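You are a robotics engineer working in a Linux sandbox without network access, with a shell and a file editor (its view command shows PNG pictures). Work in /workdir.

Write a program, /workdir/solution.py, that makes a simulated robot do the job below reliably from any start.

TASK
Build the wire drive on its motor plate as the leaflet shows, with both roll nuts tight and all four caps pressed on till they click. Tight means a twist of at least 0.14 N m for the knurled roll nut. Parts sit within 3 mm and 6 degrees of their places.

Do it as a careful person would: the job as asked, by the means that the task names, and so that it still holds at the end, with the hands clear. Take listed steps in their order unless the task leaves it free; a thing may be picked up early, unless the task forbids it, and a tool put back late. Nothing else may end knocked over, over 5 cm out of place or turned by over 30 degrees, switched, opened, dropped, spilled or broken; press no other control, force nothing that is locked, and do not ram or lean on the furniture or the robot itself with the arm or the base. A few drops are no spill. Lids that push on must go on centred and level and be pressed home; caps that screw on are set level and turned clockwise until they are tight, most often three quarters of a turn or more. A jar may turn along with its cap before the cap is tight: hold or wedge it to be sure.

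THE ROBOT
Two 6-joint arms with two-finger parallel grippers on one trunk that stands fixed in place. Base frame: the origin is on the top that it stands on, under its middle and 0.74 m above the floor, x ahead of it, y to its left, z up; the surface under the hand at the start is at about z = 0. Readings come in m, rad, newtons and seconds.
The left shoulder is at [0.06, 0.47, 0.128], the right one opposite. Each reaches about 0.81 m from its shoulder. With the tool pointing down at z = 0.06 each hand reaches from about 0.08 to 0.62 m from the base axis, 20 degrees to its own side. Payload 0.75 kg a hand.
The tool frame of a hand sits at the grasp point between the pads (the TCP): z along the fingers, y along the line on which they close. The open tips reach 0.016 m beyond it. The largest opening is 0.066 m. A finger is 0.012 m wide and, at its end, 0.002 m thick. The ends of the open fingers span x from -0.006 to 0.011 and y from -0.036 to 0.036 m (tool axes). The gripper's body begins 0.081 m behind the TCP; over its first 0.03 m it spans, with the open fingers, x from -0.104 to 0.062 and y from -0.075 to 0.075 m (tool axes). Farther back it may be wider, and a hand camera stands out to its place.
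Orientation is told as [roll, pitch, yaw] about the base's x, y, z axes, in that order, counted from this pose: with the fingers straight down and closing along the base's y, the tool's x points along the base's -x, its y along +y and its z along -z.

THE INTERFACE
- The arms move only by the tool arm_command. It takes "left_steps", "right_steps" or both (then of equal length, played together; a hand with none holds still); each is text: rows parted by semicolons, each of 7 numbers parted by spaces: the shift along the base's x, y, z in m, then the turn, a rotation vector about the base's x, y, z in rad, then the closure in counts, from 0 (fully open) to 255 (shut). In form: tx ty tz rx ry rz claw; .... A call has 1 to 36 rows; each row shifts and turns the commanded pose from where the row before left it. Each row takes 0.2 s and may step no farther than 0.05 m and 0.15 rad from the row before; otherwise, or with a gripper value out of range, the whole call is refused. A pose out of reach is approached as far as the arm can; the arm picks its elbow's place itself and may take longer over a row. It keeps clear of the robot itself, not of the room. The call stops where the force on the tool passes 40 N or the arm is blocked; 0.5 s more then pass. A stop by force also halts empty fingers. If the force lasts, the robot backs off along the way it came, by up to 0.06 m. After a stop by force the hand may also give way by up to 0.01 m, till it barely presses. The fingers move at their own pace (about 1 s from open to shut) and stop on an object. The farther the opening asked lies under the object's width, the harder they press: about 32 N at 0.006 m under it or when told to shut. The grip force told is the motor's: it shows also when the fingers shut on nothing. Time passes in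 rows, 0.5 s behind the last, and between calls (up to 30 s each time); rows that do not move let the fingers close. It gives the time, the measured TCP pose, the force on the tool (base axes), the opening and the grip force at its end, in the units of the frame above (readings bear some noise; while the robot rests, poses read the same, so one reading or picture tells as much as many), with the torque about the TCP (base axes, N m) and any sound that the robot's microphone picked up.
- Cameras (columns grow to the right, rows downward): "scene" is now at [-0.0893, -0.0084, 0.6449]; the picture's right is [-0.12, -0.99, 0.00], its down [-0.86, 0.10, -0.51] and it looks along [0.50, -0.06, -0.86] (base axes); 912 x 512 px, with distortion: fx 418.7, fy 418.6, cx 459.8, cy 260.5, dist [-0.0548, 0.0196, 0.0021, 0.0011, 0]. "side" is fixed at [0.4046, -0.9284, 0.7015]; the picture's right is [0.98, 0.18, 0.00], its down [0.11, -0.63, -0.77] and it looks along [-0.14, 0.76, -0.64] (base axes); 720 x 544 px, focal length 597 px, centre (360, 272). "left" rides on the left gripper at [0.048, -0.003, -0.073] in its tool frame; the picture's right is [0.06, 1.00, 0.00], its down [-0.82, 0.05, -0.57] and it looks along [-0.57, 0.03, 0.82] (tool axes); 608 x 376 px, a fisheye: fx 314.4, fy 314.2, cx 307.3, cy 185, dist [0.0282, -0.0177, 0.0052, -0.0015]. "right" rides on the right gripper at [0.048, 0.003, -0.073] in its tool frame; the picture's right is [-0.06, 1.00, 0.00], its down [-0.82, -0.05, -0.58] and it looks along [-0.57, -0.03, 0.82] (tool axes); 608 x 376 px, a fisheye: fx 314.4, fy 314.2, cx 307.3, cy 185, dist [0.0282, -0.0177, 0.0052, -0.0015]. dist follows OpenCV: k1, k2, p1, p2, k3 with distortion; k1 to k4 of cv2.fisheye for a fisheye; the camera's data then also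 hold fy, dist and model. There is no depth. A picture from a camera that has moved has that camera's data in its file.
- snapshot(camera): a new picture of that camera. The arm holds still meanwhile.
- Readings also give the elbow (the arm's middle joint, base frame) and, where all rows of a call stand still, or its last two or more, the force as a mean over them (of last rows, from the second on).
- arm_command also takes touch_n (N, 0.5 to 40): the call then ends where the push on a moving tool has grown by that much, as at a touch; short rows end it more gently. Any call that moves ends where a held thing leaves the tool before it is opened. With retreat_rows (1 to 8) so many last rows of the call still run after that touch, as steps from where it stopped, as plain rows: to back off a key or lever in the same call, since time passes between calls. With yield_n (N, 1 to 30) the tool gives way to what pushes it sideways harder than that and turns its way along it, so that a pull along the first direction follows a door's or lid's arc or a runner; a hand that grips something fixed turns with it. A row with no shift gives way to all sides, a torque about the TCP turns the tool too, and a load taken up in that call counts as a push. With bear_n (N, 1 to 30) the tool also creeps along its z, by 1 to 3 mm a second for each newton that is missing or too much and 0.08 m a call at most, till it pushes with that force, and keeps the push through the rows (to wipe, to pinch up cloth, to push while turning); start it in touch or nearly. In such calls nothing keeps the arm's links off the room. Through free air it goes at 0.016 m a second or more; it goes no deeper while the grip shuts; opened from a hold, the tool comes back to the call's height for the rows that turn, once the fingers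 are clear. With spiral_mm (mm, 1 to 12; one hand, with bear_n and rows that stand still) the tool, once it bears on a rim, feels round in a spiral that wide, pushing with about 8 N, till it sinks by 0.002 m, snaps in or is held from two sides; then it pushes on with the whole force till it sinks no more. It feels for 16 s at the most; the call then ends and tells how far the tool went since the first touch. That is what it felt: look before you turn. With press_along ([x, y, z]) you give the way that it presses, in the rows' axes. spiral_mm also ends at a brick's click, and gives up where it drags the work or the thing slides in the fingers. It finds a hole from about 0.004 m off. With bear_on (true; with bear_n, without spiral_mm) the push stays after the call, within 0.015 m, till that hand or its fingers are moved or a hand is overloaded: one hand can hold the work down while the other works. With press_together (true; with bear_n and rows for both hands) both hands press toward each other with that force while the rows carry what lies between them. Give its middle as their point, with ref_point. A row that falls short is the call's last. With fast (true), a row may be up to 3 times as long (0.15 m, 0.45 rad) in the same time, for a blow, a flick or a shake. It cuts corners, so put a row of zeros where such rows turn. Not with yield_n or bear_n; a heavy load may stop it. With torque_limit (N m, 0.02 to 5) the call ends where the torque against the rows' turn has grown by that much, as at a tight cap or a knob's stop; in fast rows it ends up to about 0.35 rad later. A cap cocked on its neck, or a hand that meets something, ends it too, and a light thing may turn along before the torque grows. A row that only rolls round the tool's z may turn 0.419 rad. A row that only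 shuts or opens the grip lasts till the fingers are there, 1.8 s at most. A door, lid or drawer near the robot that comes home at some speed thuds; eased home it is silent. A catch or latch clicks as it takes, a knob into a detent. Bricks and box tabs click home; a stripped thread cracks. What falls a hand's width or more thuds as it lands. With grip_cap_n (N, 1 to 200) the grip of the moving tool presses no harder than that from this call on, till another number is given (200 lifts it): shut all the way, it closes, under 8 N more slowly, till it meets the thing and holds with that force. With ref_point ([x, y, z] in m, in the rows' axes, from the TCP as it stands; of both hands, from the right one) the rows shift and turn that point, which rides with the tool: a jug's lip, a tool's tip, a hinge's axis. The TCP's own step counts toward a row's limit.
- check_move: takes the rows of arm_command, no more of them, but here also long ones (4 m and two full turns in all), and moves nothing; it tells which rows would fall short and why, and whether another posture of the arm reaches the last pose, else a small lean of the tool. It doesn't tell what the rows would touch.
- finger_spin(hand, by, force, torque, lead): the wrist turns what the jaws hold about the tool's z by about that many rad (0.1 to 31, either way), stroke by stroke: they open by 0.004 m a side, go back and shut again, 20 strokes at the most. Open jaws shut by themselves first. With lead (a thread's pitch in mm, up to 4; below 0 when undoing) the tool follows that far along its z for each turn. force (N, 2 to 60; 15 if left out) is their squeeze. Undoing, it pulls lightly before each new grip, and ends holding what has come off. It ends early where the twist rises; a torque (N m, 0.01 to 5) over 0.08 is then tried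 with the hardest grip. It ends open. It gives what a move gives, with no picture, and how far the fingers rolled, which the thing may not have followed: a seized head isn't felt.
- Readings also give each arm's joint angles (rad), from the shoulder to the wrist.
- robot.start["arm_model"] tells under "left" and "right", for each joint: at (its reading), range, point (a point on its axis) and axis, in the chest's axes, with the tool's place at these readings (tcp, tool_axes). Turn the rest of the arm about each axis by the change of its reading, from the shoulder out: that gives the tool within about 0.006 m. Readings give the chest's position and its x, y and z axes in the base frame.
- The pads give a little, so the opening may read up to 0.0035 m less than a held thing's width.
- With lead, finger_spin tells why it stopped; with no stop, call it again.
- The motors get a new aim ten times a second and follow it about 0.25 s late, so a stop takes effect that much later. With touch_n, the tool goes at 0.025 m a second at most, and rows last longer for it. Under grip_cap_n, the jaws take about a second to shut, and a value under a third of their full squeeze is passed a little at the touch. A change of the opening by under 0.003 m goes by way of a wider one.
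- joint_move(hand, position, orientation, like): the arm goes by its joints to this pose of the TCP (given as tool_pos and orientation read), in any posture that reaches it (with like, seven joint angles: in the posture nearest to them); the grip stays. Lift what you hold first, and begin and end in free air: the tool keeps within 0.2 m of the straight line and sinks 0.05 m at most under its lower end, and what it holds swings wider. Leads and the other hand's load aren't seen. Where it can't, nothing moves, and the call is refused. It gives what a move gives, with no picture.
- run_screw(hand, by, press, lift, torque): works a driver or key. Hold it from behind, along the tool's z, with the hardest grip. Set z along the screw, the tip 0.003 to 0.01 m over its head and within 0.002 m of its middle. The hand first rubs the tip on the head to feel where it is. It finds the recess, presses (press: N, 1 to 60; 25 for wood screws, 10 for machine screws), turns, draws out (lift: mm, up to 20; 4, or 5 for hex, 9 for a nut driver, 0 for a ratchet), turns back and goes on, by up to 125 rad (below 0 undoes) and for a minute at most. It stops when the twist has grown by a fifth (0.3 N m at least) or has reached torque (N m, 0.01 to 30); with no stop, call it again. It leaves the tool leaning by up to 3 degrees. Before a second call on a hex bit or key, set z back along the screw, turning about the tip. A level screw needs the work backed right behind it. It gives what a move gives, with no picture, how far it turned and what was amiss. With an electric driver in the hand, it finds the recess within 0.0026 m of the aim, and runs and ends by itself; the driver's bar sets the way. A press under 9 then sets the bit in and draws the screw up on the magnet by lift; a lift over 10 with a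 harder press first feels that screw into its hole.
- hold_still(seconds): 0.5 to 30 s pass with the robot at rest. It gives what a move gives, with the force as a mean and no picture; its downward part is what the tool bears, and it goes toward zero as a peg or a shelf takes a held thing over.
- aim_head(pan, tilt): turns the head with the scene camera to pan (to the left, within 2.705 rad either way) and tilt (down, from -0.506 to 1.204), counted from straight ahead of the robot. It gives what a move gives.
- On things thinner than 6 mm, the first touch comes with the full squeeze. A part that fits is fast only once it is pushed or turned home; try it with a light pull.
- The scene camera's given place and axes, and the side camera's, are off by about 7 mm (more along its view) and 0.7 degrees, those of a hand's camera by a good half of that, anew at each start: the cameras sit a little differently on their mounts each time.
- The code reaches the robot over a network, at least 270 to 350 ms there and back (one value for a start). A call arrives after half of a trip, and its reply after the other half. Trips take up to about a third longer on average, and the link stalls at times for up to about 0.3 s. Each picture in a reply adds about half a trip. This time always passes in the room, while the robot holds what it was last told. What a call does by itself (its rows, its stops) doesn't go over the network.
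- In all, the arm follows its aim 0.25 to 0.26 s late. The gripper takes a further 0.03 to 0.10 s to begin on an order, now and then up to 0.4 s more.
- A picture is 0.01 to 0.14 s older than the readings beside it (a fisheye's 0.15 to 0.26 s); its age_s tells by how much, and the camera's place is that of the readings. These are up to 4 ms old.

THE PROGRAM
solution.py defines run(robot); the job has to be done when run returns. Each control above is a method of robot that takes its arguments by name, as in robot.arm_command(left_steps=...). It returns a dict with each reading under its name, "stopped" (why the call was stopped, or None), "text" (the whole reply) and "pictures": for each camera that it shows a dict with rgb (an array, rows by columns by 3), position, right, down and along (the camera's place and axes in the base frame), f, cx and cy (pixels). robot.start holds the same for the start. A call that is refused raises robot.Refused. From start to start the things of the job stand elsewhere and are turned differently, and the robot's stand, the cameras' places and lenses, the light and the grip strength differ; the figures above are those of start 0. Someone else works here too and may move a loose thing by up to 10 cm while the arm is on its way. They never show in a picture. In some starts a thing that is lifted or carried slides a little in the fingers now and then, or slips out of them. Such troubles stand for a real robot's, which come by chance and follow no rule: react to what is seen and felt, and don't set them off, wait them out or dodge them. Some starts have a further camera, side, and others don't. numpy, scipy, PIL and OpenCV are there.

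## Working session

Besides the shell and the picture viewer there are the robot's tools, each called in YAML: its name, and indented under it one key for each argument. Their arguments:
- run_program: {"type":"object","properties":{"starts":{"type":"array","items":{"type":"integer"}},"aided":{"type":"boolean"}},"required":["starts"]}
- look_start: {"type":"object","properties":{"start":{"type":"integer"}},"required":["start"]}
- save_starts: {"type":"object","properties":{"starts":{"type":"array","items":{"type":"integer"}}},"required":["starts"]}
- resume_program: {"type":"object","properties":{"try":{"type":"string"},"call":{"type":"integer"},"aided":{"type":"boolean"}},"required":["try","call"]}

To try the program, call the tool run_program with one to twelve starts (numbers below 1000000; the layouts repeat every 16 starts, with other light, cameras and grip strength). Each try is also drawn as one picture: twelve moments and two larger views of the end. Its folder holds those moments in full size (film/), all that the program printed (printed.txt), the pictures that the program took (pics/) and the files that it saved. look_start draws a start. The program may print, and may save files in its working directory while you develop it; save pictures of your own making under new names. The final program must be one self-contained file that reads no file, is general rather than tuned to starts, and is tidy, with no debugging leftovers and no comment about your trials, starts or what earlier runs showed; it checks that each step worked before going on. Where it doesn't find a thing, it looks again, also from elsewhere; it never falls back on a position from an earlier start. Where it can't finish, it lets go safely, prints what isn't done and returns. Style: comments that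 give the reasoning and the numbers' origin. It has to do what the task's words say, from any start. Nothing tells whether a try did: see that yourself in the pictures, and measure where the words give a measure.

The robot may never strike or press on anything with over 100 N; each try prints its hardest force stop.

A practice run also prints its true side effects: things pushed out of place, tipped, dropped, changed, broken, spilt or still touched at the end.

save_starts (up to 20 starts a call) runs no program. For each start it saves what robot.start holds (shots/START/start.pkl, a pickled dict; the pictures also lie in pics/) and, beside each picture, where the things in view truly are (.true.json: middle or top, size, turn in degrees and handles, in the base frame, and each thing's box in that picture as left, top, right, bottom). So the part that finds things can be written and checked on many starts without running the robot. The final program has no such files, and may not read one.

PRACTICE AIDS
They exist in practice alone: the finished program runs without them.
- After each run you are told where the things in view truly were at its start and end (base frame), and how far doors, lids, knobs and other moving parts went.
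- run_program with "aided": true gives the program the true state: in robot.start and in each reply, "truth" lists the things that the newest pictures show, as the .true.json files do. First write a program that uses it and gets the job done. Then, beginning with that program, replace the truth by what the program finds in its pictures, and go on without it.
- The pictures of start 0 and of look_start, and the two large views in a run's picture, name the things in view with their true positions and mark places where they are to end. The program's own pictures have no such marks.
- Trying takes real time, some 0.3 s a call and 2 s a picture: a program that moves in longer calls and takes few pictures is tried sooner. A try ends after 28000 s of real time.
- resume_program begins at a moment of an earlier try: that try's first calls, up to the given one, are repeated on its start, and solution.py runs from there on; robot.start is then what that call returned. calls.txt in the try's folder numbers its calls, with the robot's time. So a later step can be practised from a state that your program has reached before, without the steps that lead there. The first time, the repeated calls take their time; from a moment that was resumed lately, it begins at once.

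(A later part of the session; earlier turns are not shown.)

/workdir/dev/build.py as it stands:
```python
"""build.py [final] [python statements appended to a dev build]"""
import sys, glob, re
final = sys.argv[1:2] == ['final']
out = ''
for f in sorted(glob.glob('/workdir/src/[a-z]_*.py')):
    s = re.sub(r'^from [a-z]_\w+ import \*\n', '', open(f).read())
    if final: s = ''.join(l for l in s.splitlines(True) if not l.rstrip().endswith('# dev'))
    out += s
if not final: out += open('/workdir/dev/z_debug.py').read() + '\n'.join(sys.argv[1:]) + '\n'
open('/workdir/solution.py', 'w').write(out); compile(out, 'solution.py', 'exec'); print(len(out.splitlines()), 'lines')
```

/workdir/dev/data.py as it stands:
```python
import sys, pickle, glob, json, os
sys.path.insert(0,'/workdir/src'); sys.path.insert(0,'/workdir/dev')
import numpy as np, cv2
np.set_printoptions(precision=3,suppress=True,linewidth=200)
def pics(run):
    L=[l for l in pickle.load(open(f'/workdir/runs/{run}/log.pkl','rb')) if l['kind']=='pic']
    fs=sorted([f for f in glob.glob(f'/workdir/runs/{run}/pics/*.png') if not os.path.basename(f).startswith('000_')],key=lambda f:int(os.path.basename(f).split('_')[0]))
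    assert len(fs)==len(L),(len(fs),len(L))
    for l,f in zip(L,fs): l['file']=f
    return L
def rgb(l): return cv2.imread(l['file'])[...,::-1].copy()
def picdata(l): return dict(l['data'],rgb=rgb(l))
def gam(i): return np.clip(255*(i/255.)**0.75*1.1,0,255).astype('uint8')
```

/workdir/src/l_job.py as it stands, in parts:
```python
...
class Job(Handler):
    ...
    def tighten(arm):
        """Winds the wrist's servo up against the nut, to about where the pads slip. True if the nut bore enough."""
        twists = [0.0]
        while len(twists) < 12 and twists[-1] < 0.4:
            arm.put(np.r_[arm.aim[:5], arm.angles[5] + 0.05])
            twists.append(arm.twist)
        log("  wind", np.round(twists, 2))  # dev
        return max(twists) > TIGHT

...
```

```bash
cd /workdir; sed -i 's/while len(twists) < 12 and twists\[-1\] < 0.4:/while len(twists) < 16 and twists[-1] < 0.37:/' src/l_job.py; python3 dev/build.py "ONLY=range(20)"; python3 dev/lint.py
```

```text
2113 lines
unused ['persistent_id', 'persistent_load', 'resume']
self.? []
long [1158, 1318, 1327, 1366, 1396, 1399, 1444, 1604, 1867, 1890, 1905]
```

run_program:
  starts: [1,3,4,7,8,9,10,11,12,13,14,15]
  aided: true

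```text
start 1: the program ran to its end; ended at 2221 s after 1577 calls; force stops 0; side effects: none; picture: runs/015_start1/film.png
truly, at the start (base frame, m): motor pinion middle [0.467, 0.242, 0.012], turned -180.0 degrees; inlet guide middle [0.619, 0.55, 0.015], turned -148.0 degrees; middle guide middle [0.217, -0.033, 0.015], turned 5.0 degrees; outlet guide middle [0.142, -0.087, 0.015], turned 29.0 degrees; drive gear middle [0.162, 0.586, 0.011], turned 32.0 degrees; grooved feed roll middle [0.29, 0.493, 0.006], turned 59.0 degrees; pressure arm middle [0.431, 0.38, 0.015], turned 118.0 degrees; smooth pressure roll middle [0.455, 0.466, 0.006], turned -178.0 degrees; spring tensioner middle [0.329, 0.381, 0.011], turned -102.0 degrees; drive gear middle [0.373, -0.328, 0.011], turned -97.0 degrees; grooved feed roll middle [0.099, -0.181, 0.006], turned -5.0 degrees; pressure arm middle [0.456, -0.071, 0.015], turned -63.0 degrees; smooth pressure roll middle [0.473, -0.244, 0.006], turned -35.0 degrees; spring tensioner middle [0.282, -0.03, 0.011], turned -126.0 degrees; knurled roll nut middle [0.576, 0.443, 0.008], turned -34.0 degrees; pivot cap middle [0.288, 0.321, 0.007], turned 173.0 degrees
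truly, at the end (base frame, m): motor pinion middle [0.291, 0.15, 0.084], turned -90.0 degrees; inlet guide middle [0.325, 0.232, 0.085], turned -90.0 degrees; middle guide middle [0.325, 0.15, 0.085], turned -91.0 degrees; outlet guide middle [0.325, 0.068, 0.085], turned 90.0 degrees; drive gear middle [0.305, 0.19, 0.083], turned -87.0 degrees; grooved feed roll middle [0.305, 0.189, 0.088], turned -5.0 degrees; pressure arm middle [0.364, 0.2, 0.087], turned -90.0 degrees; smooth pressure roll middle [0.344, 0.189, 0.088], turned -163.0 degrees; spring tensioner middle [0.39, 0.234, 0.087], turned -90.0 degrees; drive gear middle [0.305, 0.11, 0.083], turned -40.0 degrees; grooved feed roll middle [0.306, 0.11, 0.088], turned 44.0 degrees; pressure arm middle [0.364, 0.099, 0.087], turned -91.0 degrees; smooth pressure roll middle [0.344, 0.11, 0.088], turned 84.0 degrees; spring tensioner middle [0.39, 0.066, 0.087], turned -90.0 degrees; knurled roll nut middle [0.305, 0.19, 0.102], turned -64.0 degrees; pivot cap middle [0.385, 0.17, 0.101], turned 69.0 degrees
t=2220 real=2743 cpu=232

start 3: the program ran to its end; ended at 1909 s after 1241 calls; force stops 0; side effects: none; picture: runs/015_start3/film.png
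truly, at the start (base frame, m): motor pinion middle [0.129, 0.27, 0.012], turned 59.0 degrees; inlet guide middle [0.272, 0.199, 0.015], turned 85.0 degrees; middle guide middle [0.516, -0.351, 0.015], turned 158.0 degrees; outlet guide middle [0.304, -0.331, 0.015], turned 40.0 degrees; drive gear middle [0.351, 0.158, 0.011], turned -48.0 degrees; grooved feed roll middle [0.48, 0.481, 0.006], turned 61.0 degrees; pressure arm middle [0.406, 0.268, 0.015], turned 94.0 degrees; smooth pressure roll middle [0.182, 0.378, 0.006], turned 75.0 degrees; spring tensioner middle [0.319, 0.443, 0.011], turned 0.0 degrees; drive gear middle [0.402, -0.112, 0.011], turned -37.0 degrees; grooved feed roll middle [0.139, -0.045, 0.006], turned 46.0 degrees; pressure arm middle [0.434, -0.27, 0.015], turned -30.0 degrees; smooth pressure roll middle [0.417, 0.039, 0.006], turned 121.0 degrees; spring tensioner middle [0.13, -0.306, 0.011], turned 174.0 degrees; knurled roll nut middle [0.216, 0.252, 0.008], turned 29.0 degrees; pivot cap middle [0.444, 0.387, 0.007], turned -63.0 degrees
truly, at the end (base frame, m): motor pinion middle [0.241, 0.0, 0.084], turned 1.0 degrees; inlet guide middle [0.275, 0.082, 0.085], turned -90.0 degrees; middle guide middle [0.275, 0.0, 0.085], turned -90.0 degrees; outlet guide middle [0.275, -0.082, 0.085], turned 90.0 degrees; drive gear middle [0.255, 0.04, 0.083], turned -19.0 degrees; grooved feed roll middle [0.255, 0.04, 0.088], turned 1.0 degrees; pressure arm middle [0.314, 0.051, 0.087], turned -90.0 degrees; smooth pressure roll middle [0.294, 0.041, 0.088], turned 126.0 degrees; spring tensioner middle [0.339, 0.084, 0.087], turned -90.0 degrees; drive gear middle [0.255, -0.04, 0.083], turned -122.0 degrees; grooved feed roll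 middle [0.255, -0.04, 0.088], turned 31.0 degrees; pressure arm middle [0.314, -0.05, 0.087], turned -91.0 degrees; smooth pressure roll middle [0.294, -0.04, 0.088], turned -74.0 degrees; spring tensioner middle [0.341, -0.084, 0.087], turned -90.0 degrees; knurled roll nut middle [0.255, 0.04, 0.102], turned 117.0 degrees; pivot cap middle [0.335, 0.02, 0.101], turned -107.0 degrees
t=1908 real=2390 cpu=219

start 4: the program ran to its end; ended at 2022 s after 1276 calls; force stops 0; side effects: none; picture: runs/015_start4/film.png
truly, at the start (base frame, m): motor pinion middle [0.272, 0.421, 0.012], turned -21.0 degrees; inlet guide middle [0.203, 0.369, 0.015], turned -160.0 degrees; middle guide middle [0.383, -0.401, 0.015], turned -158.0 degrees; outlet guide middle [0.286, -0.516, 0.015], turned 173.0 degrees; drive gear middle [0.345, 0.216, 0.011], turned -131.0 degrees; grooved feed roll middle [0.131, 0.239, 0.006], turned 2.0 degrees; pressure arm middle [0.512, 0.246, 0.015], turned 6.0 degrees; smooth pressure roll middle [0.087, 0.054, 0.006], turned 72.0 degrees; spring tensioner middle [0.556, 0.338, 0.011], turned 164.0 degrees; drive gear middle [0.463, -0.012, 0.011], turned 153.0 degrees; grooved feed roll middle [0.189, -0.108, 0.006], turned 11.0 degrees; pressure arm middle [0.185, -0.361, 0.015], turned 111.0 degrees; smooth pressure roll middle [0.457, -0.219, 0.006], turned -19.0 degrees; spring tensioner middle [0.236, -0.235, 0.011], turned 44.0 degrees; knurled roll nut middle [0.453, 0.094, 0.008], turned -33.0 degrees; pivot cap middle [0.338, 0.312, 0.007], turned 171.0 degrees
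truly, at the end (base frame, m): motor pinion middle [0.291, -0.05, 0.084], turned -89.0 degrees; inlet guide middle [0.325, 0.031, 0.085], turned -90.0 degrees; middle guide middle [0.325, -0.05, 0.085], turned -90.0 degrees; outlet guide middle [0.325, -0.132, 0.085], turned 90.0 degrees; drive gear middle [0.305, -0.01, 0.083], turned -129.0 degrees; grooved feed roll middle [0.305, -0.01, 0.088], turned 2.0 degrees; pressure arm middle [0.364, 0.0, 0.087], turned -90.0 degrees; smooth pressure roll middle [0.344, -0.01, 0.088], turned 102.0 degrees; spring tensioner middle [0.389, 0.033, 0.087], turned -90.0 degrees; drive gear middle [0.305, -0.09, 0.083], turned -52.0 degrees; grooved feed roll middle [0.306, -0.09, 0.088], turned -19.0 degrees; pressure arm middle [0.364, -0.101, 0.087], turned -90.0 degrees; smooth pressure roll middle [0.344, -0.09, 0.088], turned -123.0 degrees; spring tensioner middle [0.39, -0.135, 0.087], turned -90.0 degrees; knurled roll nut middle [0.305, -0.01, 0.102], turned 143.0 degrees; pivot cap middle [0.385, -0.03, 0.101], turned 153.0 degrees
t=2022 real=2439 cpu=194

start 7: the program ran to its end; ended at 2303 s after 1584 calls; force stops 0; side effects: none; picture: runs/015_start7/film.png
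truly, at the start (base frame, m): motor pinion middle [0.424, 0.003, 0.012], turned -142.0 degrees; inlet guide middle [0.077, 0.227, 0.015], turned -156.0 degrees; middle guide middle [0.31, -0.481, 0.015], turned -132.0 degrees; outlet guide middle [0.52, -0.488, 0.015], turned -43.0 degrees; drive gear middle [0.242, 0.105, 0.011], turned 60.0 degrees; grooved feed roll middle [0.233, 0.324, 0.006], turned -163.0 degrees; pressure arm middle [0.433, 0.162, 0.015], turned -146.0 degrees; smooth pressure roll middle [0.358, 0.27, 0.006], turned 108.0 degrees; spring tensioner middle [0.402, 0.407, 0.011], turned 29.0 degrees; drive gear middle [0.143, -0.171, 0.011], turned -169.0 degrees; grooved feed roll middle [0.416, -0.096, 0.006], turned 130.0 degrees; pressure arm middle [0.221, -0.526, 0.015], turned 53.0 degrees; smooth pressure roll middle [0.257, -0.369, 0.006], turned -169.0 degrees; spring tensioner middle [0.344, -0.375, 0.011], turned 77.0 degrees; knurled roll nut middle [0.466, 0.275, 0.008], turned -143.0 degrees; pivot cap middle [0.2, 0.224, 0.007], turned 85.0 degrees
truly, at the end (base frame, m): motor pinion middle [0.241, -0.1, 0.084], turned 90.0 degrees; inlet guide middle [0.275, -0.018, 0.085], turned -90.0 degrees; middle guide middle [0.275, -0.1, 0.085], turned -90.0 degrees; outlet guide middle [0.275, -0.182, 0.085], turned 90.0 degrees; drive gear middle [0.255, -0.06, 0.083], turned 67.0 degrees; grooved feed roll middle [0.255, -0.061, 0.088], turned 180.0 degrees; pressure arm middle [0.314, -0.05, 0.087], turned -90.0 degrees; smooth pressure roll middle [0.294, -0.06, 0.088], turned -34.0 degrees; spring tensioner middle [0.341, -0.016, 0.087], turned -89.0 degrees; drive gear middle [0.255, -0.14, 0.083], turned 170.0 degrees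; grooved feed roll middle [0.255, -0.14, 0.088], turned -171.0 degrees; pressure arm middle [0.314, -0.151, 0.087], turned -90.0 degrees; smooth pressure roll middle [0.294, -0.14, 0.088], turned -157.0 degrees; spring tensioner middle [0.34, -0.185, 0.087], turned -90.0 degrees; knurled roll nut middle [0.255, -0.06, 0.102], turned -120.0 degrees; pivot cap middle [0.335, -0.08, 0.102], turned 88.0 degrees
t=2302 real=2776 cpu=226

start 8: the program ran to its end; ended at 2044 s after 1276 calls; force stops 0; side effects: none; picture: runs/015_start8/film.png
truly, at the start (base frame, m): motor pinion middle [0.54, 0.227, 0.012], turned 83.0 degrees; inlet guide middle [0.303, 0.369, 0.015], turned -116.0 degrees; middle guide middle [0.469, -0.338, 0.015], turned -8.0 degrees; outlet guide middle [0.123, -0.312, 0.015], turned 70.0 degrees; drive gear middle [0.231, 0.129, 0.011], turned -89.0 degrees; grooved feed roll middle [0.305, 0.127, 0.006], turned 65.0 degrees; pressure arm middle [0.457, 0.127, 0.015], turned -84.0 degrees; smooth pressure roll middle [0.478, 0.362, 0.006], turned 138.0 degrees; spring tensioner middle [0.356, 0.235, 0.011], turned 103.0 degrees; drive gear middle [0.205, -0.32, 0.011], turned -144.0 degrees; grooved feed roll middle [0.287, -0.222, 0.006], turned 14.0 degrees; pressure arm middle [0.557, -0.389, 0.015], turned -122.0 degrees; smooth pressure roll middle [0.473, -0.421, 0.006], turned -7.0 degrees; spring tensioner middle [0.436, -0.564, 0.011], turned -10.0 degrees; knurled roll nut middle [0.28, 0.281, 0.008], turned 6.0 degrees; pivot cap middle [0.477, 0.199, 0.007], turned -30.0 degrees
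truly, at the end (base frame, m): motor pinion middle [0.291, -0.05, 0.084], turned 90.0 degrees; inlet guide middle [0.325, 0.032, 0.085], turned -90.0 degrees; middle guide middle [0.325, -0.05, 0.085], turned 90.0 degrees; outlet guide middle [0.325, -0.132, 0.085], turned 90.0 degrees; drive gear middle [0.305, -0.01, 0.083], turned -86.0 degrees; grooved feed roll middle [0.305, -0.01, 0.088], turned -93.0 degrees; pressure arm middle [0.364, 0.0, 0.087], turned -89.0 degrees; smooth pressure roll middle [0.344, -0.011, 0.088], turned -57.0 degrees; spring tensioner middle [0.389, 0.033, 0.087], turned -90.0 degrees; drive gear middle [0.305, -0.09, 0.083], turned -107.0 degrees; grooved feed roll middle [0.305, -0.09, 0.088], turned -2.0 degrees; pressure arm middle [0.364, -0.101, 0.087], turned -90.0 degrees; smooth pressure roll middle [0.345, -0.09, 0.088], turned -23.0 degrees; spring tensioner middle [0.39, -0.135, 0.087], turned -90.0 degrees; knurled roll nut middle [0.305, -0.01, 0.102], turned 92.0 degrees; pivot cap middle [0.385, -0.03, 0.101], turned -46.0 degrees
t=2043 real=2468 cpu=200

start 9: the program ran to its end; ended at 2187 s after 1396 calls; force stops 0; side effects: none; picture: runs/015_start9/film.png
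truly, at the start (base frame, m): motor pinion middle [0.08, 0.121, 0.012], turned -144.0 degrees; inlet guide middle [0.186, 0.185, 0.015], turned 137.0 degrees; middle guide middle [0.389, -0.481, 0.015], turned -84.0 degrees; outlet guide middle [0.467, -0.434, 0.015], turned -69.0 degrees; drive gear middle [0.204, 0.259, 0.011], turned -116.0 degrees; grooved feed roll middle [0.37, 0.044, 0.006], turned -167.0 degrees; pressure arm middle [0.566, 0.17, 0.015], turned -80.0 degrees; smooth pressure roll middle [0.455, 0.094, 0.006], turned -97.0 degrees; spring tensioner middle [0.457, 0.295, 0.011], turned -117.0 degrees; drive gear middle [0.462, -0.093, 0.011], turned -81.0 degrees; grooved feed roll middle [0.464, -0.535, 0.006], turned -172.0 degrees; pressure arm middle [0.166, -0.282, 0.015], turned 97.0 degrees; smooth pressure roll middle [0.32, -0.338, 0.006], turned -139.0 degrees; spring tensioner middle [0.396, -0.359, 0.011], turned -173.0 degrees; knurled roll nut middle [0.252, -0.012, 0.008], turned -130.0 degrees; pivot cap middle [0.348, 0.206, 0.007], turned 130.0 degrees
truly, at the end (base frame, m): motor pinion middle [0.291, -0.15, 0.084], turned 180.0 degrees; inlet guide middle [0.325, -0.068, 0.085], turned -89.0 degrees; middle guide middle [0.325, -0.15, 0.085], turned 90.0 degrees; outlet guide middle [0.325, -0.232, 0.085], turned 90.0 degrees; drive gear middle [0.305, -0.11, 0.083], turned -141.0 degrees; grooved feed roll middle [0.305, -0.111, 0.088], turned 87.0 degrees; pressure arm middle [0.364, -0.1, 0.087], turned -90.0 degrees; smooth pressure roll middle [0.344, -0.11, 0.088], turned 82.0 degrees; spring tensioner middle [0.39, -0.067, 0.087], turned -90.0 degrees; drive gear middle [0.305, -0.19, 0.083], turned 128.0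 degrees; grooved feed roll middle [0.305, -0.19, 0.088], turned -97.0 degrees; pressure arm middle [0.365, -0.201, 0.087], turned -89.0 degrees; smooth pressure roll middle [0.345, -0.19, 0.088], turned 176.0 degrees; spring tensioner middle [0.391, -0.235, 0.087], turned -90.0 degrees; knurled roll nut middle [0.305, -0.11, 0.102], turned -88.0 degrees; pivot cap middle [0.385, -0.13, 0.101], turned -10.0 degrees
t=2186 real=2600 cpu=214

start 10: the program ran to its end; ended at 2166 s after 1337 calls; force stops 0; side effects: none; picture: runs/015_start10/film.png
truly, at the start (base frame, m): motor pinion middle [0.32, 0.283, 0.012], turned -104.0 degrees; inlet guide middle [0.27, 0.076, 0.015], turned -149.0 degrees; middle guide middle [0.354, -0.47, 0.015], turned -91.0 degrees; outlet guide middle [0.559, -0.377, 0.015], turned -15.0 degrees; drive gear middle [0.356, 0.141, 0.011], turned 169.0 degrees; grooved feed roll middle [0.178, 0.251, 0.006], turned 45.0 degrees; pressure arm middle [0.408, 0.257, 0.015], turned 161.0 degrees; smooth pressure roll middle [0.197, 0.064, 0.006], turned 86.0 degrees; spring tensioner middle [0.243, 0.406, 0.011], turned 93.0 degrees; drive gear middle [0.431, -0.398, 0.011], turned 94.0 degrees; grooved feed roll middle [0.313, -0.308, 0.006], turned -130.0 degrees; pressure arm middle [0.239, -0.565, 0.015], turned -103.0 degrees; smooth pressure roll middle [0.31, -0.432, 0.006], turned 92.0 degrees; spring tensioner middle [0.345, -0.538, 0.011], turned 133.0 degrees; knurled roll nut middle [0.415, -0.012, 0.008], turned 131.0 degrees; pivot cap middle [0.254, 0.336, 0.007], turned 68.0 degrees
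truly, at the end (base frame, m): motor pinion middle [0.241, -0.1, 0.084], turned 178.0 degrees; inlet guide middle [0.275, -0.018, 0.085], turned -88.0 degrees; middle guide middle [0.275, -0.1, 0.085], turned -90.0 degrees; outlet guide middle [0.275, -0.182, 0.085], turned 90.0 degrees; drive gear middle [0.255, -0.06, 0.083], turned 152.0 degrees; grooved feed roll middle [0.256, -0.06, 0.088], turned 58.0 degrees; pressure arm middle [0.315, -0.05, 0.087], turned -90.0 degrees; smooth pressure roll middle [0.294, -0.06, 0.088], turned -9.0 degrees; spring tensioner middle [0.341, -0.016, 0.087], turned -90.0 degrees; drive gear middle [0.255, -0.14, 0.083], turned 156.0 degrees; grooved feed roll middle [0.255, -0.14, 0.088], turned -102.0 degrees; pressure arm middle [0.315, -0.151, 0.087], turned -90.0 degrees; smooth pressure roll middle [0.295, -0.14, 0.088], turned 60.0 degrees; spring tensioner middle [0.34, -0.185, 0.087], turned -90.0 degrees; knurled roll nut middle [0.255, -0.06, 0.102], turned 153.0 degrees; pivot cap middle [0.335, -0.08, 0.102], turned 38.0 degrees
t=2165 real=2544 cpu=227

start 11: the program ran to its end; ended at 1895 s after 1226 calls; force stops 0; side effects: none; picture: runs/015_start11/film.png
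truly, at the start (base frame, m): motor pinion middle [0.52, 0.223, 0.012], turned 132.0 degrees; inlet guide middle [0.325, 0.345, 0.015], turned -20.0 degrees; middle guide middle [0.412, -0.299, 0.015], turned -10.0 degrees; outlet guide middle [0.23, -0.414, 0.015], turned 147.0 degrees; drive gear middle [0.177, 0.305, 0.011], turned -4.0 degrees; grooved feed roll middle [0.404, 0.33, 0.006], turned 107.0 degrees; pressure arm middle [0.416, 0.246, 0.015], turned -94.0 degrees; smooth pressure roll middle [0.481, -0.187, 0.006], turned -68.0 degrees; spring tensioner middle [0.457, 0.13, 0.011], turned -166.0 degrees; drive gear middle [0.448, -0.375, 0.011], turned 86.0 degrees; grooved feed roll middle [0.097, -0.29, 0.006], turned 23.0 degrees; pressure arm middle [0.19, -0.038, 0.015], turned 101.0 degrees; smooth pressure roll middle [0.279, -0.284, 0.006], turned -114.0 degrees; spring tensioner middle [0.571, -0.521, 0.011], turned 12.0 degrees; knurled roll nut middle [0.291, 0.258, 0.008], turned 72.0 degrees; pivot cap middle [0.355, 0.143, 0.007], turned -13.0 degrees
truly, at the end (base frame, m): motor pinion middle [0.291, -0.05, 0.084], turned -179.0 degrees; inlet guide middle [0.325, 0.032, 0.085], turned -90.0 degrees; middle guide middle [0.325, -0.05, 0.085], turned 90.0 degrees; outlet guide middle [0.325, -0.132, 0.085], turned 90.0 degrees; drive gear middle [0.305, -0.01, 0.083], turned -18.0 degrees; grooved feed roll middle [0.305, -0.011, 0.088], turned 107.0 degrees; pressure arm middle [0.364, 0.0, 0.087], turned -90.0 degrees; smooth pressure roll middle [0.344, -0.01, 0.088], turned 174.0 degrees; spring tensioner middle [0.39, 0.034, 0.087], turned -90.0 degrees; drive gear middle [0.305, -0.09, 0.083], turned 128.0 degrees; grooved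 feed roll middle [0.305, -0.09, 0.088], turned 9.0 degrees; pressure arm middle [0.364, -0.101, 0.087], turned -90.0 degrees; smooth pressure roll middle [0.344, -0.09, 0.088], turned -172.0 degrees; spring tensioner middle [0.39, -0.134, 0.087], turned -90.0 degrees; knurled roll nut middle [0.305, -0.01, 0.102], turned 167.0 degrees; pivot cap middle [0.385, -0.03, 0.102], turned -17.0 degrees
t=1894 real=2265 cpu=187

start 12: the program ran to its end; ended at 1966 s after 1312 calls; force stops 0; side effects: none; picture: runs/015_start12/film.png
truly, at the start (base frame, m): motor pinion middle [0.358, 0.392, 0.012], turned 29.0 degrees; inlet guide middle [0.176, 0.349, 0.015], turned 164.0 degrees; middle guide middle [0.292, -0.44, 0.015], turned -167.0 degrees; outlet guide middle [0.38, -0.534, 0.015], turned 115.0 degrees; drive gear middle [0.146, -0.027, 0.011], turned -85.0 degrees; grooved feed roll middle [0.259, 0.045, 0.006], turned 177.0 degrees; pressure arm middle [0.436, 0.127, 0.015], turned 81.0 degrees; smooth pressure roll middle [0.406, -0.012, 0.006], turned 157.0 degrees; spring tensioner middle [0.31, 0.202, 0.011], turned -171.0 degrees; drive gear middle [0.297, -0.368, 0.011], turned -174.0 degrees; grooved feed roll middle [0.529, -0.521, 0.006], turned 23.0 degrees; pressure arm middle [0.39, -0.347, 0.015], turned -85.0 degrees; smooth pressure roll middle [0.38, -0.474, 0.006], turned 47.0 degrees; spring tensioner middle [0.223, -0.498, 0.011], turned -120.0 degrees; knurled roll nut middle [0.365, 0.129, 0.008], turned 154.0 degrees; pivot cap middle [0.382, 0.052, 0.007], turned -159.0 degrees
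truly, at the end (base frame, m): motor pinion middle [0.241, -0.15, 0.084], turned 0.0 degrees; inlet guide middle [0.275, -0.068, 0.085], turned -90.0 degrees; middle guide middle [0.275, -0.15, 0.085], turned -90.0 degrees; outlet guide middle [0.275, -0.232, 0.085], turned 90.0 degrees; drive gear middle [0.255, -0.11, 0.083], turned -87.0 degrees; grooved feed roll middle [0.256, -0.11, 0.088], turned 87.0 degrees; pressure arm middle [0.315, -0.099, 0.087], turned -90.0 degrees; smooth pressure roll middle [0.294, -0.11, 0.088], turned -23.0 degrees; spring tensioner middle [0.34, -0.066, 0.087], turned -90.0 degrees; drive gear middle [0.255, -0.19, 0.083], turned -137.0 degrees; grooved feed roll middle [0.256, -0.19, 0.088], turned 83.0 degrees; pressure arm middle [0.315, -0.2, 0.087], turned -90.0 degrees; smooth pressure roll middle [0.294, -0.19, 0.088], turned 32.0 degrees; spring tensioner middle [0.34, -0.234, 0.087], turned -90.0 degrees; knurled roll nut middle [0.255, -0.11, 0.102], turned -125.0 degrees; pivot cap middle [0.335, -0.13, 0.101], turned -161.0 degrees
t=1965 real=2477 cpu=195

start 13: the program ran to its end; ended at 3058 s after 1691 calls; force stops 0; side effects: none; picture: runs/015_start13/film.png
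truly, at the start (base frame, m): motor pinion middle [0.294, 0.311, 0.012], turned 101.0 degrees; inlet guide middle [0.291, 0.355, 0.015], turned -176.0 degrees; middle guide middle [0.374, -0.134, 0.015], turned 118.0 degrees; outlet guide middle [0.587, -0.395, 0.015], turned 29.0 degrees; drive gear middle [0.189, 0.195, 0.011], turned 38.0 degrees; grooved feed roll middle [0.416, 0.297, 0.006], turned 19.0 degrees; pressure arm middle [0.578, 0.32, 0.015], turned -175.0 degrees; smooth pressure roll middle [0.419, 0.214, 0.006], turned -77.0 degrees; spring tensioner middle [0.329, 0.417, 0.011], turned -4.0 degrees; drive gear middle [0.111, -0.202, 0.011], turned 7.0 degrees; grooved feed roll middle [0.201, -0.187, 0.006], turned 154.0 degrees; pressure arm middle [0.408, -0.311, 0.015], turned -77.0 degrees; smooth pressure roll middle [0.219, -0.414, 0.006], turned -89.0 degrees; spring tensioner middle [0.355, -0.481, 0.011], turned -111.0 degrees; knurled roll nut middle [0.17, 0.352, 0.008], turned 36.0 degrees; pivot cap middle [0.386, 0.372, 0.007], turned -54.0 degrees
truly, at the end (base frame, m): motor pinion middle [0.241, 0.0, 0.084], turned 89.0 degrees; inlet guide middle [0.275, 0.082, 0.085], turned -91.0 degrees; middle guide middle [0.275, 0.0, 0.085], turned 90.0 degrees; outlet guide middle [0.275, -0.082, 0.085], turned 90.0 degrees; drive gear middle [0.255, 0.04, 0.083], turned 24.0 degrees; grooved feed roll middle [0.255, 0.04, 0.088], turned -24.0 degrees; pressure arm middle [0.314, 0.05, 0.087], turned -89.0 degrees; smooth pressure roll middle [0.294, 0.039, 0.088], turned 13.0 degrees; spring tensioner middle [0.34, 0.084, 0.087], turned -90.0 degrees; drive gear middle [0.255, -0.04, 0.083], turned -10.0 degrees; grooved feed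 roll middle [0.255, -0.039, 0.088], turned 155.0 degrees; pressure arm middle [0.315, -0.051, 0.087], turned -90.0 degrees; smooth pressure roll middle [0.295, -0.04, 0.088], turned -120.0 degrees; spring tensioner middle [0.34, -0.085, 0.087], turned -90.0 degrees; knurled roll nut middle [0.255, 0.04, 0.102], turned 154.0 degrees; pivot cap middle [0.335, -0.02, 0.101], turned -83.0 degrees
t=3058 real=3137 cpu=323

start 14: the program ran to its end; ended at 2256 s after 1599 calls; force stops 0; side effects: none; picture: runs/015_start14/film.png
truly, at the start (base frame, m): motor pinion middle [0.157, 0.247, 0.012], turned 18.0 degrees; inlet guide middle [0.305, 0.352, 0.015], turned -86.0 degrees; middle guide middle [0.201, -0.301, 0.015], turned 100.0 degrees; outlet guide middle [0.122, -0.18, 0.015], turned 15.0 degrees; drive gear middle [0.21, 0.102, 0.011], turned -59.0 degrees; grooved feed roll middle [0.57, 0.249, 0.006], turned -55.0 degrees; pressure arm middle [0.416, 0.139, 0.015], turned 59.0 degrees; smooth pressure roll middle [0.385, 0.239, 0.006], turned 106.0 degrees; spring tensioner middle [0.449, 0.298, 0.011], turned -88.0 degrees; drive gear middle [0.458, -0.088, 0.011], turned -180.0 degrees; grooved feed roll middle [0.318, -0.292, 0.006], turned 2.0 degrees; pressure arm middle [0.203, -0.174, 0.015], turned -178.0 degrees; smooth pressure roll middle [0.652, -0.369, 0.006], turned -179.0 degrees; spring tensioner middle [0.324, -0.495, 0.011], turned 2.0 degrees; knurled roll nut middle [0.192, 0.317, 0.008], turned -53.0 degrees; pivot cap middle [0.425, 0.369, 0.007], turned -168.0 degrees
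truly, at the end (base frame, m): motor pinion middle [0.291, -0.05, 0.084], turned 90.0 degrees; inlet guide middle [0.325, 0.032, 0.085], turned -91.0 degrees; middle guide middle [0.325, -0.05, 0.085], turned 90.0 degrees; outlet guide middle [0.325, -0.132, 0.085], turned 90.0 degrees; drive gear middle [0.305, -0.01, 0.083], turned -59.0 degrees; grooved feed roll middle [0.305, -0.01, 0.088], turned -68.0 degrees; pressure arm middle [0.364, 0.0, 0.087], turned -89.0 degrees; smooth pressure roll middle [0.344, -0.011, 0.088], turned 122.0 degrees; spring tensioner middle [0.389, 0.034, 0.087], turned -90.0 degrees; drive gear middle [0.305, -0.09, 0.083], turned 73.0 degrees; grooved feed roll middle [0.305, -0.09, 0.088], turned 33.0 degrees; pressure arm middle [0.364, -0.101, 0.087], turned -90.0 degrees; smooth pressure roll middle [0.344, -0.09, 0.088], turned -44.0 degrees; spring tensioner middle [0.39, -0.135, 0.087], turned -90.0 degrees; knurled roll nut middle [0.305, -0.01, 0.102], turned 35.0 degrees; pivot cap middle [0.385, -0.03, 0.101], turned 161.0 degrees
t=2256 real=2714 cpu=218

start 15: the program ran to its end; ended at 1968 s after 1250 calls; force stops 0; side effects: none; picture: runs/015_start15/film.png
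truly, at the start (base frame, m): motor pinion middle [0.413, 0.401, 0.012], turned 167.0 degrees; inlet guide middle [0.562, 0.317, 0.015], turned -31.0 degrees; middle guide middle [0.497, -0.25, 0.015], turned -2.0 degrees; outlet guide middle [0.517, -0.334, 0.015], turned -15.0 degrees; drive gear middle [0.279, 0.445, 0.011], turned 119.0 degrees; grooved feed roll middle [0.553, 0.473, 0.006], turned 158.0 degrees; pressure arm middle [0.314, 0.236, 0.015], turned -37.0 degrees; smooth pressure roll middle [0.311, 0.322, 0.006], turned -94.0 degrees; spring tensioner middle [0.448, 0.503, 0.011], turned 129.0 degrees; drive gear middle [0.23, -0.242, 0.011], turned -16.0 degrees; grooved feed roll middle [0.111, -0.068, 0.006], turned -122.0 degrees; pressure arm middle [0.399, -0.388, 0.015], turned 157.0 degrees; smooth pressure roll middle [0.108, -0.3, 0.006], turned -177.0 degrees; spring tensioner middle [0.323, -0.168, 0.011], turned 133.0 degrees; knurled roll nut middle [0.431, 0.234, 0.008], turned -151.0 degrees; pivot cap middle [0.225, 0.343, 0.007], turned 154.0 degrees
truly, at the end (base frame, m): motor pinion middle [0.291, 0.05, 0.084], turned 90.0 degrees; inlet guide middle [0.325, 0.132, 0.085], turned -90.0 degrees; middle guide middle [0.325, 0.05, 0.085], turned 90.0 degrees; outlet guide middle [0.325, -0.032, 0.085], turned 90.0 degrees; drive gear middle [0.305, 0.09, 0.083], turned 66.0 degrees; grooved feed roll middle [0.305, 0.089, 0.088], turned 99.0 degrees; pressure arm middle [0.364, 0.1, 0.087], turned -89.0 degrees; smooth pressure roll middle [0.344, 0.089, 0.088], turned -48.0 degrees; spring tensioner middle [0.39, 0.134, 0.087], turned -90.0 degrees; drive gear middle [0.305, 0.01, 0.083], turned -24.0 degrees; grooved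 feed roll middle [0.305, 0.009, 0.088], turned -106.0 degrees; pressure arm middle [0.364, 0.0, 0.087], turned -90.0 degrees; smooth pressure roll middle [0.344, 0.011, 0.088], turned -90.0 degrees; spring tensioner middle [0.391, -0.034, 0.087], turned -90.0 degrees; knurled roll nut middle [0.305, 0.09, 0.102], turned -37.0 degrees; pivot cap middle [0.385, 0.07, 0.101], turned 153.0 degrees
t=1968 real=2307 cpu=184
```

```bash
cd /workdir; cp -r src tmp/src_015; for s in 1 3 4 7 8 9 10 11 12 13 14 15; do echo == $s; grep -E '!!|DROP|Traceback|pop|thud|crack' runs/015_start$s/full.txt | sed 's/; the commanded pose is now the measured one//' | cut -c1-200; done
```

```text
== 1
[215] !! Setback: the motor pinion won't go down on its seat
[352] !! Setback: the motor pinion won't go down on its seat
[370] !! Setback: the motor pinion is no longer where it was
== 3
[178] !! Setback: the right arm stopped: stopped in row 2 (right hand): the held thing left the tool
[182]    DROP from [ 0.395 -0.112  0.065] {'name': 'drive gear', 'centre': [0.401, -0.115, 0.011], 'size': [0.056, 0.055, 0.022], 'yaw': -32.0, 'tilt': 0, 'foot_top_z': [0.0, 0.022]}
[1037] !! Setback: the left arm would come too near the robot's body
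[1041] !! Setback: the left arm would come too near the robot's body
[1045] !! Setback: the left arm would come too near the robot's body
[1050] !! Setback: the left arm would come too near the robot's body
== 4
[804] !! Setback: the left arm would come too near the robot's body
[1073] !! Setback: the right arm would come too near the robot's body
== 7
[223] !! Setback: the motor pinion won't go down on its seat
[242] !! Setback: the motor pinion is no longer where it was
[1065] !! Setback: the right arm would come too near the robot's body
[1269] !! no click
[1289] !! Setback: the right arm stopped: stopped in row 10 (right hand): the held thing left the tool
[1293]    DROP from [ 0.281 -0.324  0.178] {'name': 'smooth pressure roll', 'centre': [0.221, -0.297, 0.006], 'size': [0.037, 0.036, 0.012], 'yaw': -127.0, 'tilt': 180, 'foot_top_z': [0.0, 0.012]}
== 8
[266] !! Setback: the feed roll is no longer where it was
[890] !! Setback: the right arm would come too near the robot's body
[894] !! Setback: the right arm would come too near the robot's body
[898] !! Setback: the right arm stopped: out of reach
[903] !! Setback: the right arm stopped: out of reach
[907] !! Setback: the right arm stopped: out of reach
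[909] !! Setback: the right arm stopped: out of reach
[1197] !! no click
== 9
[923] !! Setback: the orange pressure arm is no longer where it was
[926] !! Setback: the orange pressure arm is no longer where it was
== 10
[528] !! Setback: the roll nut is no longer where it was
[542] !! Setback: the roll nut is no longer where it was
[556] !! Setback: the roll nut is no longer where it was
[1030] !! Setback: the pivot cap is no longer where it was
[1033] !! Setback: the pivot cap is no longer where it was
== 11
[1145] !! no click
== 12
[1069] !! Setback: the right arm stopped: stopped in row 2 (right hand): the held thing left the tool
[1073]    DROP from [ 0.406 -0.011  0.046] {'name': 'smooth pressure roll', 'centre': [0.406, -0.015, 0.006], 'size': [0.037, 0.036, 0.012], 'yaw': 157.0, 'tilt': 0, 'foot_top_z': [0.0, 0.012]}
== 13
[1457] !! NOT DONE: pivot cap
== 14
[229] !! Setback: the motor pinion won't go down on its seat
[363] !! Setback: the motor pinion won't go down on its seat
[381] !! Setback: the motor pinion is no longer where it was
[1326] !! Setback: the pressure roll won't go down on its seat
[1357] !! Setback: the right arm stopped: stopped (right hand): the held thing left the tool
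[1361]    DROP from [ 0.355 -0.282  0.041] {'name': 'smooth pressure roll', 'centre': [0.353, -0.279, 0.006], 'size': [0.037, 0.036, 0.012], 'yaw': 2.0, 'tilt': 0, 'foot_top_z': [0.0, 0.012]}
== 15
[956] !! no click
```

```bash
cd /workdir; grep -E ' wind ' runs/015_start*/full.txt | sed 's/runs.015_start//; s/.full.txt//; s/0\./\./g; s/  */ /g'
```

```text
1:[802] wind [. .27 .28 .29 .31 .33 .32 .34 .31 .31 .33 .32 .4 ]
1:[979] wind [. .22 .21 .25 .26 .23 .18 .14 .21 .29 .25 .3 .28 .3 .31 .32]
10:[519] wind [. .27 .28 .25 .27 .25 .33 .28 .27 .3 .32 .25 .33 .32 .29 .35]
10:[783] wind [. .27 .29 .29 .31 .33 .34 .32 .31 .33 .33 .34 .33 .4 ]
11:[501] wind [. .24 .2 .18 .12 .22 .26 .28 .3 .29 .36 .29 .3 .36 .28 .35]
11:[671] wind [. .24 .22 .23 .17 .25 .24 .25 .27 .24 .28 .28 .29 .28 .3 .31]
12:[502] wind [. .33 .31 .33 .32 .37 .34 .33 .36 .36 .33 .35 .36 .39]
12:[722] wind [. .23 .24 .27 .26 .3 .29 .31 .3 .33 .34 .33 .29 .32 .36 .36]
13:[630] wind [. .28 .34 .37 .35 .37]
13:[821] wind [. .3 .3 .33 .32 .33 .34 .33 .33 .31 .34 .35 .39]
14:[769] wind [. .27 .27 .31 .33 .33 .34 .34 .33 .34 .34 .35 .34 .36 .37 .47]
14:[940] wind [. .32 .33 .31 .34 .35 .33 .39]
15:[476] wind [. .21 .19 .2 .23 .2 .22 .22 .3 .28 .29 .29 .35 .31 .34 .33]
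15:[656] wind [. .2 .23 .22 .24 .25 .28 .25 .29 .29 .28 .29 .3 .3 .29 .33]
3:[525] wind [. .23 .25 .26 .29 .3 .32 .31 .33 .32 .32 .33 .32 .38]
3:[714] wind [. .32 .3 .3 .31 .3 .34 .32 .31 .32 .37 .47]
4:[502] wind [. .3 .31 .32 .32 .34 .33 .34 .36 .33 .33 .36 .33 .36 .27 .39]
4:[680] wind [. .22 .23 .16 .15 .22 .27 .28 .27 .29 .3 .31 .31 .34 .32 .35]
7:[693] wind [. .31 .3 .29 .33 .34 .31 .32 .28 .35 .33 .35 .37 .46]
7:[916] wind [. .28 .28 .29 .27 .32 .34 .34 .34 .31 .32 .33 .42]
8:[491] wind [. .26 .28 .26 .29 .34 .36 .35 .35 .34 .35 .36 .37 .38]
8:[673] wind [. .31 .3 .32 .31 .32 .34 .31 .3 .38]
9:[542] wind [. .33 .34 .33 .23 .3 .19 .17 .3 .24 .34 .36 .29 .32 .29 .33]
9:[728] wind [. .23 .25 .27 .29 .29 .29 .3 .3 .32 .32 .33 .33 .31 .33 .33]
```

```bash
cd /workdir; cat > dev/lg.sh <<'E'
#!/bin/bash
# lg.sh RUN from to [exclude-regex]
awk -F'[][]' -v a=$2 -v b=$3 '$2>=a && $2<=b' /workdir/runs/$1/full.txt | grep -v -E "${4:-see plate}|every row" | sed 's/; the commanded pose is now the measured one//; s/  */ /g' | cut -c1-${5:-190}
E
chmod +x dev/lg.sh; dev/lg.sh 015_start1 85 150 | grep -v -E 'found|survey'; echo; dev/lg.sh 015_start1 151 430 'see |over'
```

```text
[91] checkpoint 0
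[91] ## motor pinion [0.465 0.244] left cost 1.6 lean 0 final t=209 real=494 cpu=54
[95] see motor pinion 0.50 338 [-0. -0.2 -0.6 -1.9 -0.5 4.1]
[101] see motor pinion 0.55 318 [ 0.6 0.8 -0.7 1. -1. -4.4]
[103] at grip [ 0.4 -0. -0. ]
[104] gripped 15.6 off [ 0.5 -0.7 0.6 3.3 6.6 0.9] [ 0.8 -0.4 5.7]
[105] see held motor pinion 0.49 244 
[105] moved in hand 1 [ 0.2 0.1 -0. 0. -0. -0.4]
[110] see held motor pinion 0.59 0.63 239 
[114] see held motor pinion 0.59 0.62 241 
[114] over [-0.67 0.22 -1.6 ] learnt [-0. 0.1 -0.3] bias [0. 0. 0.]
[117] see held motor pinion 0.58 0.61 245 
[117] over [0.2 0.72 0.26] learnt [ 0. 0. -0.2] bias [ 0.6 -0.1 1.1]
[120] see held motor pinion 0.58 0.61 237 
[120] over [0.1 0.04 0.31] learnt [-0. -0. 0.3] bias [ 0.4 -0.5 0.8]
[123] lower [24.1 20.9 18.3 17.5] [ 0.5 -0.2 13.4]
[126] see held motor pinion 0.62 0.64 238 
[126] over [-0.15 -0.32 -0.12] learnt [-0. -0.1 -0. ] bias [ 0.4 -0.6 0.8]
[129] lower [23.5 20. 17.5 18.3] [ 1. 1.4 15.6]
[132] see held motor pinion 0.59 0.61 244 
[132] over [ 0.04 0.23 -0.03] learnt [-0.1 0. -0.1] bias [ 0.5 -0.3 0.9]
[135] lower [23.9 19.9 18.5 18. ] [ 2.5 -2.6 13.9]
[138] see held motor pinion 0.61 0.62 237 
[138] over [ 0.16 -0.18 0.09] learnt [ 0. 0.1 -0. ] bias [ 0.4 -0.5 0.8]
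[141] lower [23.9 19.8 17.9 17.3] [ 0.6 0.2 14.3]
[142] lower [17.3 17.3] [-0.5 1.5 17.5]
[145] see held motor pinion 0.40 0.59 244 
[145] true held [-0. -2. 1.] tilt 4
[145] over [-0.47 -0.46 0.03] learnt [ 0. -0. -0.1] bias [ 0.3 -0.3 0.7]
[148] see held motor pinion 0.39 0.59 241 
[148] true held [-0. -2. 2.] tilt 5
[148] over [ 0.34 0.28 -0.08] learnt [-0.1 0. -0. ] bias [0.7 0.1 0.6]

[151] lower [24. 19.7 18.1 17.2] [ 2.5 -2.9 11.9]
[152] lower [17.2 17.2] [ 0.3 -0.8 17.9]
[155] moved in hand 18 [-0.2 0.1 0.9 0.1 3.9 -0.3]
[155] true held [-1. -2. -1.] tilt 5
[166] lower [23.4 19.8 19. ] [ 1.5 -1.3 11.3]
[172] lower [23.8 19.1 17.1 17.7] [ 0.9 0.2 15.3]
[178] lower [23.4 19.5 17.7 17.7] [ 1.3 -1.3 13.1]
[184] lower [24.1 19.6 19.3 19.4] [-0.5 0.1 12.9]
[189] lower [23.6 19.5 19.2] [-0.1 0.8 11.8]
[195] lower [23.7 19.8 19. 19.1] [ 1.5 -3. 14. ]
[201] lower [23.9 19.2 17.6 17. ] [ 0.2 0.7 16.2]
[202] lower [17. 17.3] [-2.3 2.5 21.4]
[208] lower [23.6 19.7 17.1 17.1] [ 1.4 -1.4 15.1]
[209] lower [17.1 17.7] [-1.6 1.7 20. ]
[212] true held [-1. -2. 2.] tilt 2
[215] lower [23.1 19.8 17.9 17.9] [0.4 1.3 9.2]
[215] !! Setback: the motor pinion won't go down on its seat
[227] lower [ 3.7 -0.1 -1.4 -1.4] [-0.9 1.4 18.8]
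[231] ## motor pinion [0.154 0.164] left cost 0.7 lean 0 final t=375 real=732 cpu=73
[242] at grip [-0.2 0.4 -0.4]
[243] gripped 15.9 off [ 1. -0.2 1.5 -0.5 1.3 -1.1] [ 1.4 -2.6 5.2]
[244] moved in hand 5 [ 0.5 0. 0. 0. -0. 0.1]
[249] true held [-1. -3. 2.] tilt 0
[259] lower [24.5 20.4 18.7 17.6] [ 1.7 -1.8 14.7]
[262] moved in hand 15 [-0.1 -0. 0.1 -0.1 3.4 1.1]
[262] true held [-1. -3. 1.] tilt 4
[271] lower [23.8 19.6 18.4 17.7] [ 1.3 -2.4 14.4]
[274] true held [ 0. -2. 1.] tilt 3
[277] lower [24.5 20.3 17.9 17.6] [ 2. -1. 15.4]
[280] true held [-2. -2. 2.] tilt 3
[283] lower [22.4 19.2 17. 17.9] [ 2.3 -1.4 13.8]
[286] true held [-0. -2. 1.] tilt 4
[290] lower [24.5 20.3 19.8 17.9 17.6] [ 1.3 -3.1 15.2]
[293] true held [-1. -1. 1.] tilt 3
[296] lower [24.2 19.6 17.6 17.1] [ 0.8 -1.5 15.2]
[297] lower [17.1 17.3] [-1.1 2.1 19.4]
[300] moved in hand 13 [-0.1 0. 0.1 -0.1 3.1 1.4]
[300] true held [-1. -2. 1.] tilt 4
[303] lower [23.5 19.5 17.4 17.6] [ 0.3 -1.3 15.1]
[309] true held [-1. -2. 2.] tilt 1
[312] lower [24.3 21.2 17.5 17. ] [ 2.5 -3. 12.7]
[313] lower [17. 16.8] [-0.9 1.4 18.4]
[319] lower [24.5 20.7 18. 17.5] [ 0.8 0.2 14.3]
[320] lower [17.5 17.5] [ 0.2 3.7 19. ]
[326] lower [22.6 19.5 17.4 18.2] [-0.5 3.2 16.2]
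[332] lower [24. 19.3 19.2 19.2] [ 1.6 0.8 15.2]
[335] true held [ 0. -2. 2.] tilt 1
[340] lower [23.5 19.2 19.5] [ 1.8 -1.7 14.4]
[346] lower [23.3 19.4 18.1 17.6] [ 1. -0.1 15.8]
[352] lower [24. 19.8 18.1 18.1] [ 0.7 -1.1 15. ]
[352] !! Setback: the motor pinion won't go down on its seat
[363] lower [ 3.2 -0.2 -1.4] [ 0.5 2.4 16.3]
[367] ## motor pinion [0.156 0.179] left cost 0.7 lean 0 final t=526 real=981 cpu=89
[370] found motor pinion [0.148 0.18 ] 0.33 ['motor pinion 0.50']
[370] !! Setback: the motor pinion is no longer where it was
[370] ## motor pinion [0.148 0.18 ] left cost 0.8 lean 0 final t=530 real=989 cpu=92
[381] at grip [ 0.2 0.3 -0.3]
[382] gripped 15.5 off [ 0.8 0.8 1.4 -1.6 1.2 -0.8] [ 1.6 -1.5 5. ]
[383] moved in hand 21 [ 0.9 0. 0. 0. -0. -0.1]
[399] lower [23.3 18.6 15.5 11.6 7.1 3.7 -0.4 -1.1] [ 2.5 -2.2 14.4]
[405] TRUE [0.291, 0.15, 0.084] [0.072, 0.096] yaw -90.0 tilt 0 off [-0. -2. -0.]
[405] checkpoint 1
[405] ## drive gear [ 0.375 -0.326] right cost 5.2 lean 0 [0.14 0. ] t=573 real=1058 cpu=95
[418] at grip [-0.1 -0.6 -0. ]
[419] gripped 19.2 off [ 0.7 -0.6 0.5 -1.9 4.4 -0.7] [2.3 1.8 6.5]
[420] moved in hand 1 [-0.2 -0.1 -0. -0. -0. -0.2]
[430] lower [ 2. -0.2 -0.8] [ 0.8 3.8 12.7]
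```

```bash
cd /workdir/dev; grep -h 'see motor pinion' ../runs/015_start{7,14}/full.txt | cut -c1-40; python3 see.py 015_start1 101 240 370 379 015_start9 923 926 015_start10 528 1030 k=2 cols=4
```

```text
[98]     see motor pinion 0.64 342 [ 0.1
[104]     see motor pinion 0.65 285 [ 0.
[245]     see motor pinion 0.61 333 [-0.
[251]     see motor pinion 0.62 294 [-0.
[97]     see motor pinion 0.56 318 [-0.1
[103]     see motor pinion 0.63 285 [-0.
[249]     see motor pinion 0.65 331 [ 0.
[255]     see motor pinion 0.64 283 [ 0.
[384]     see motor pinion 0.67 322 [ 0.
[390]     see motor pinion 0.72 289 [ 0.
```

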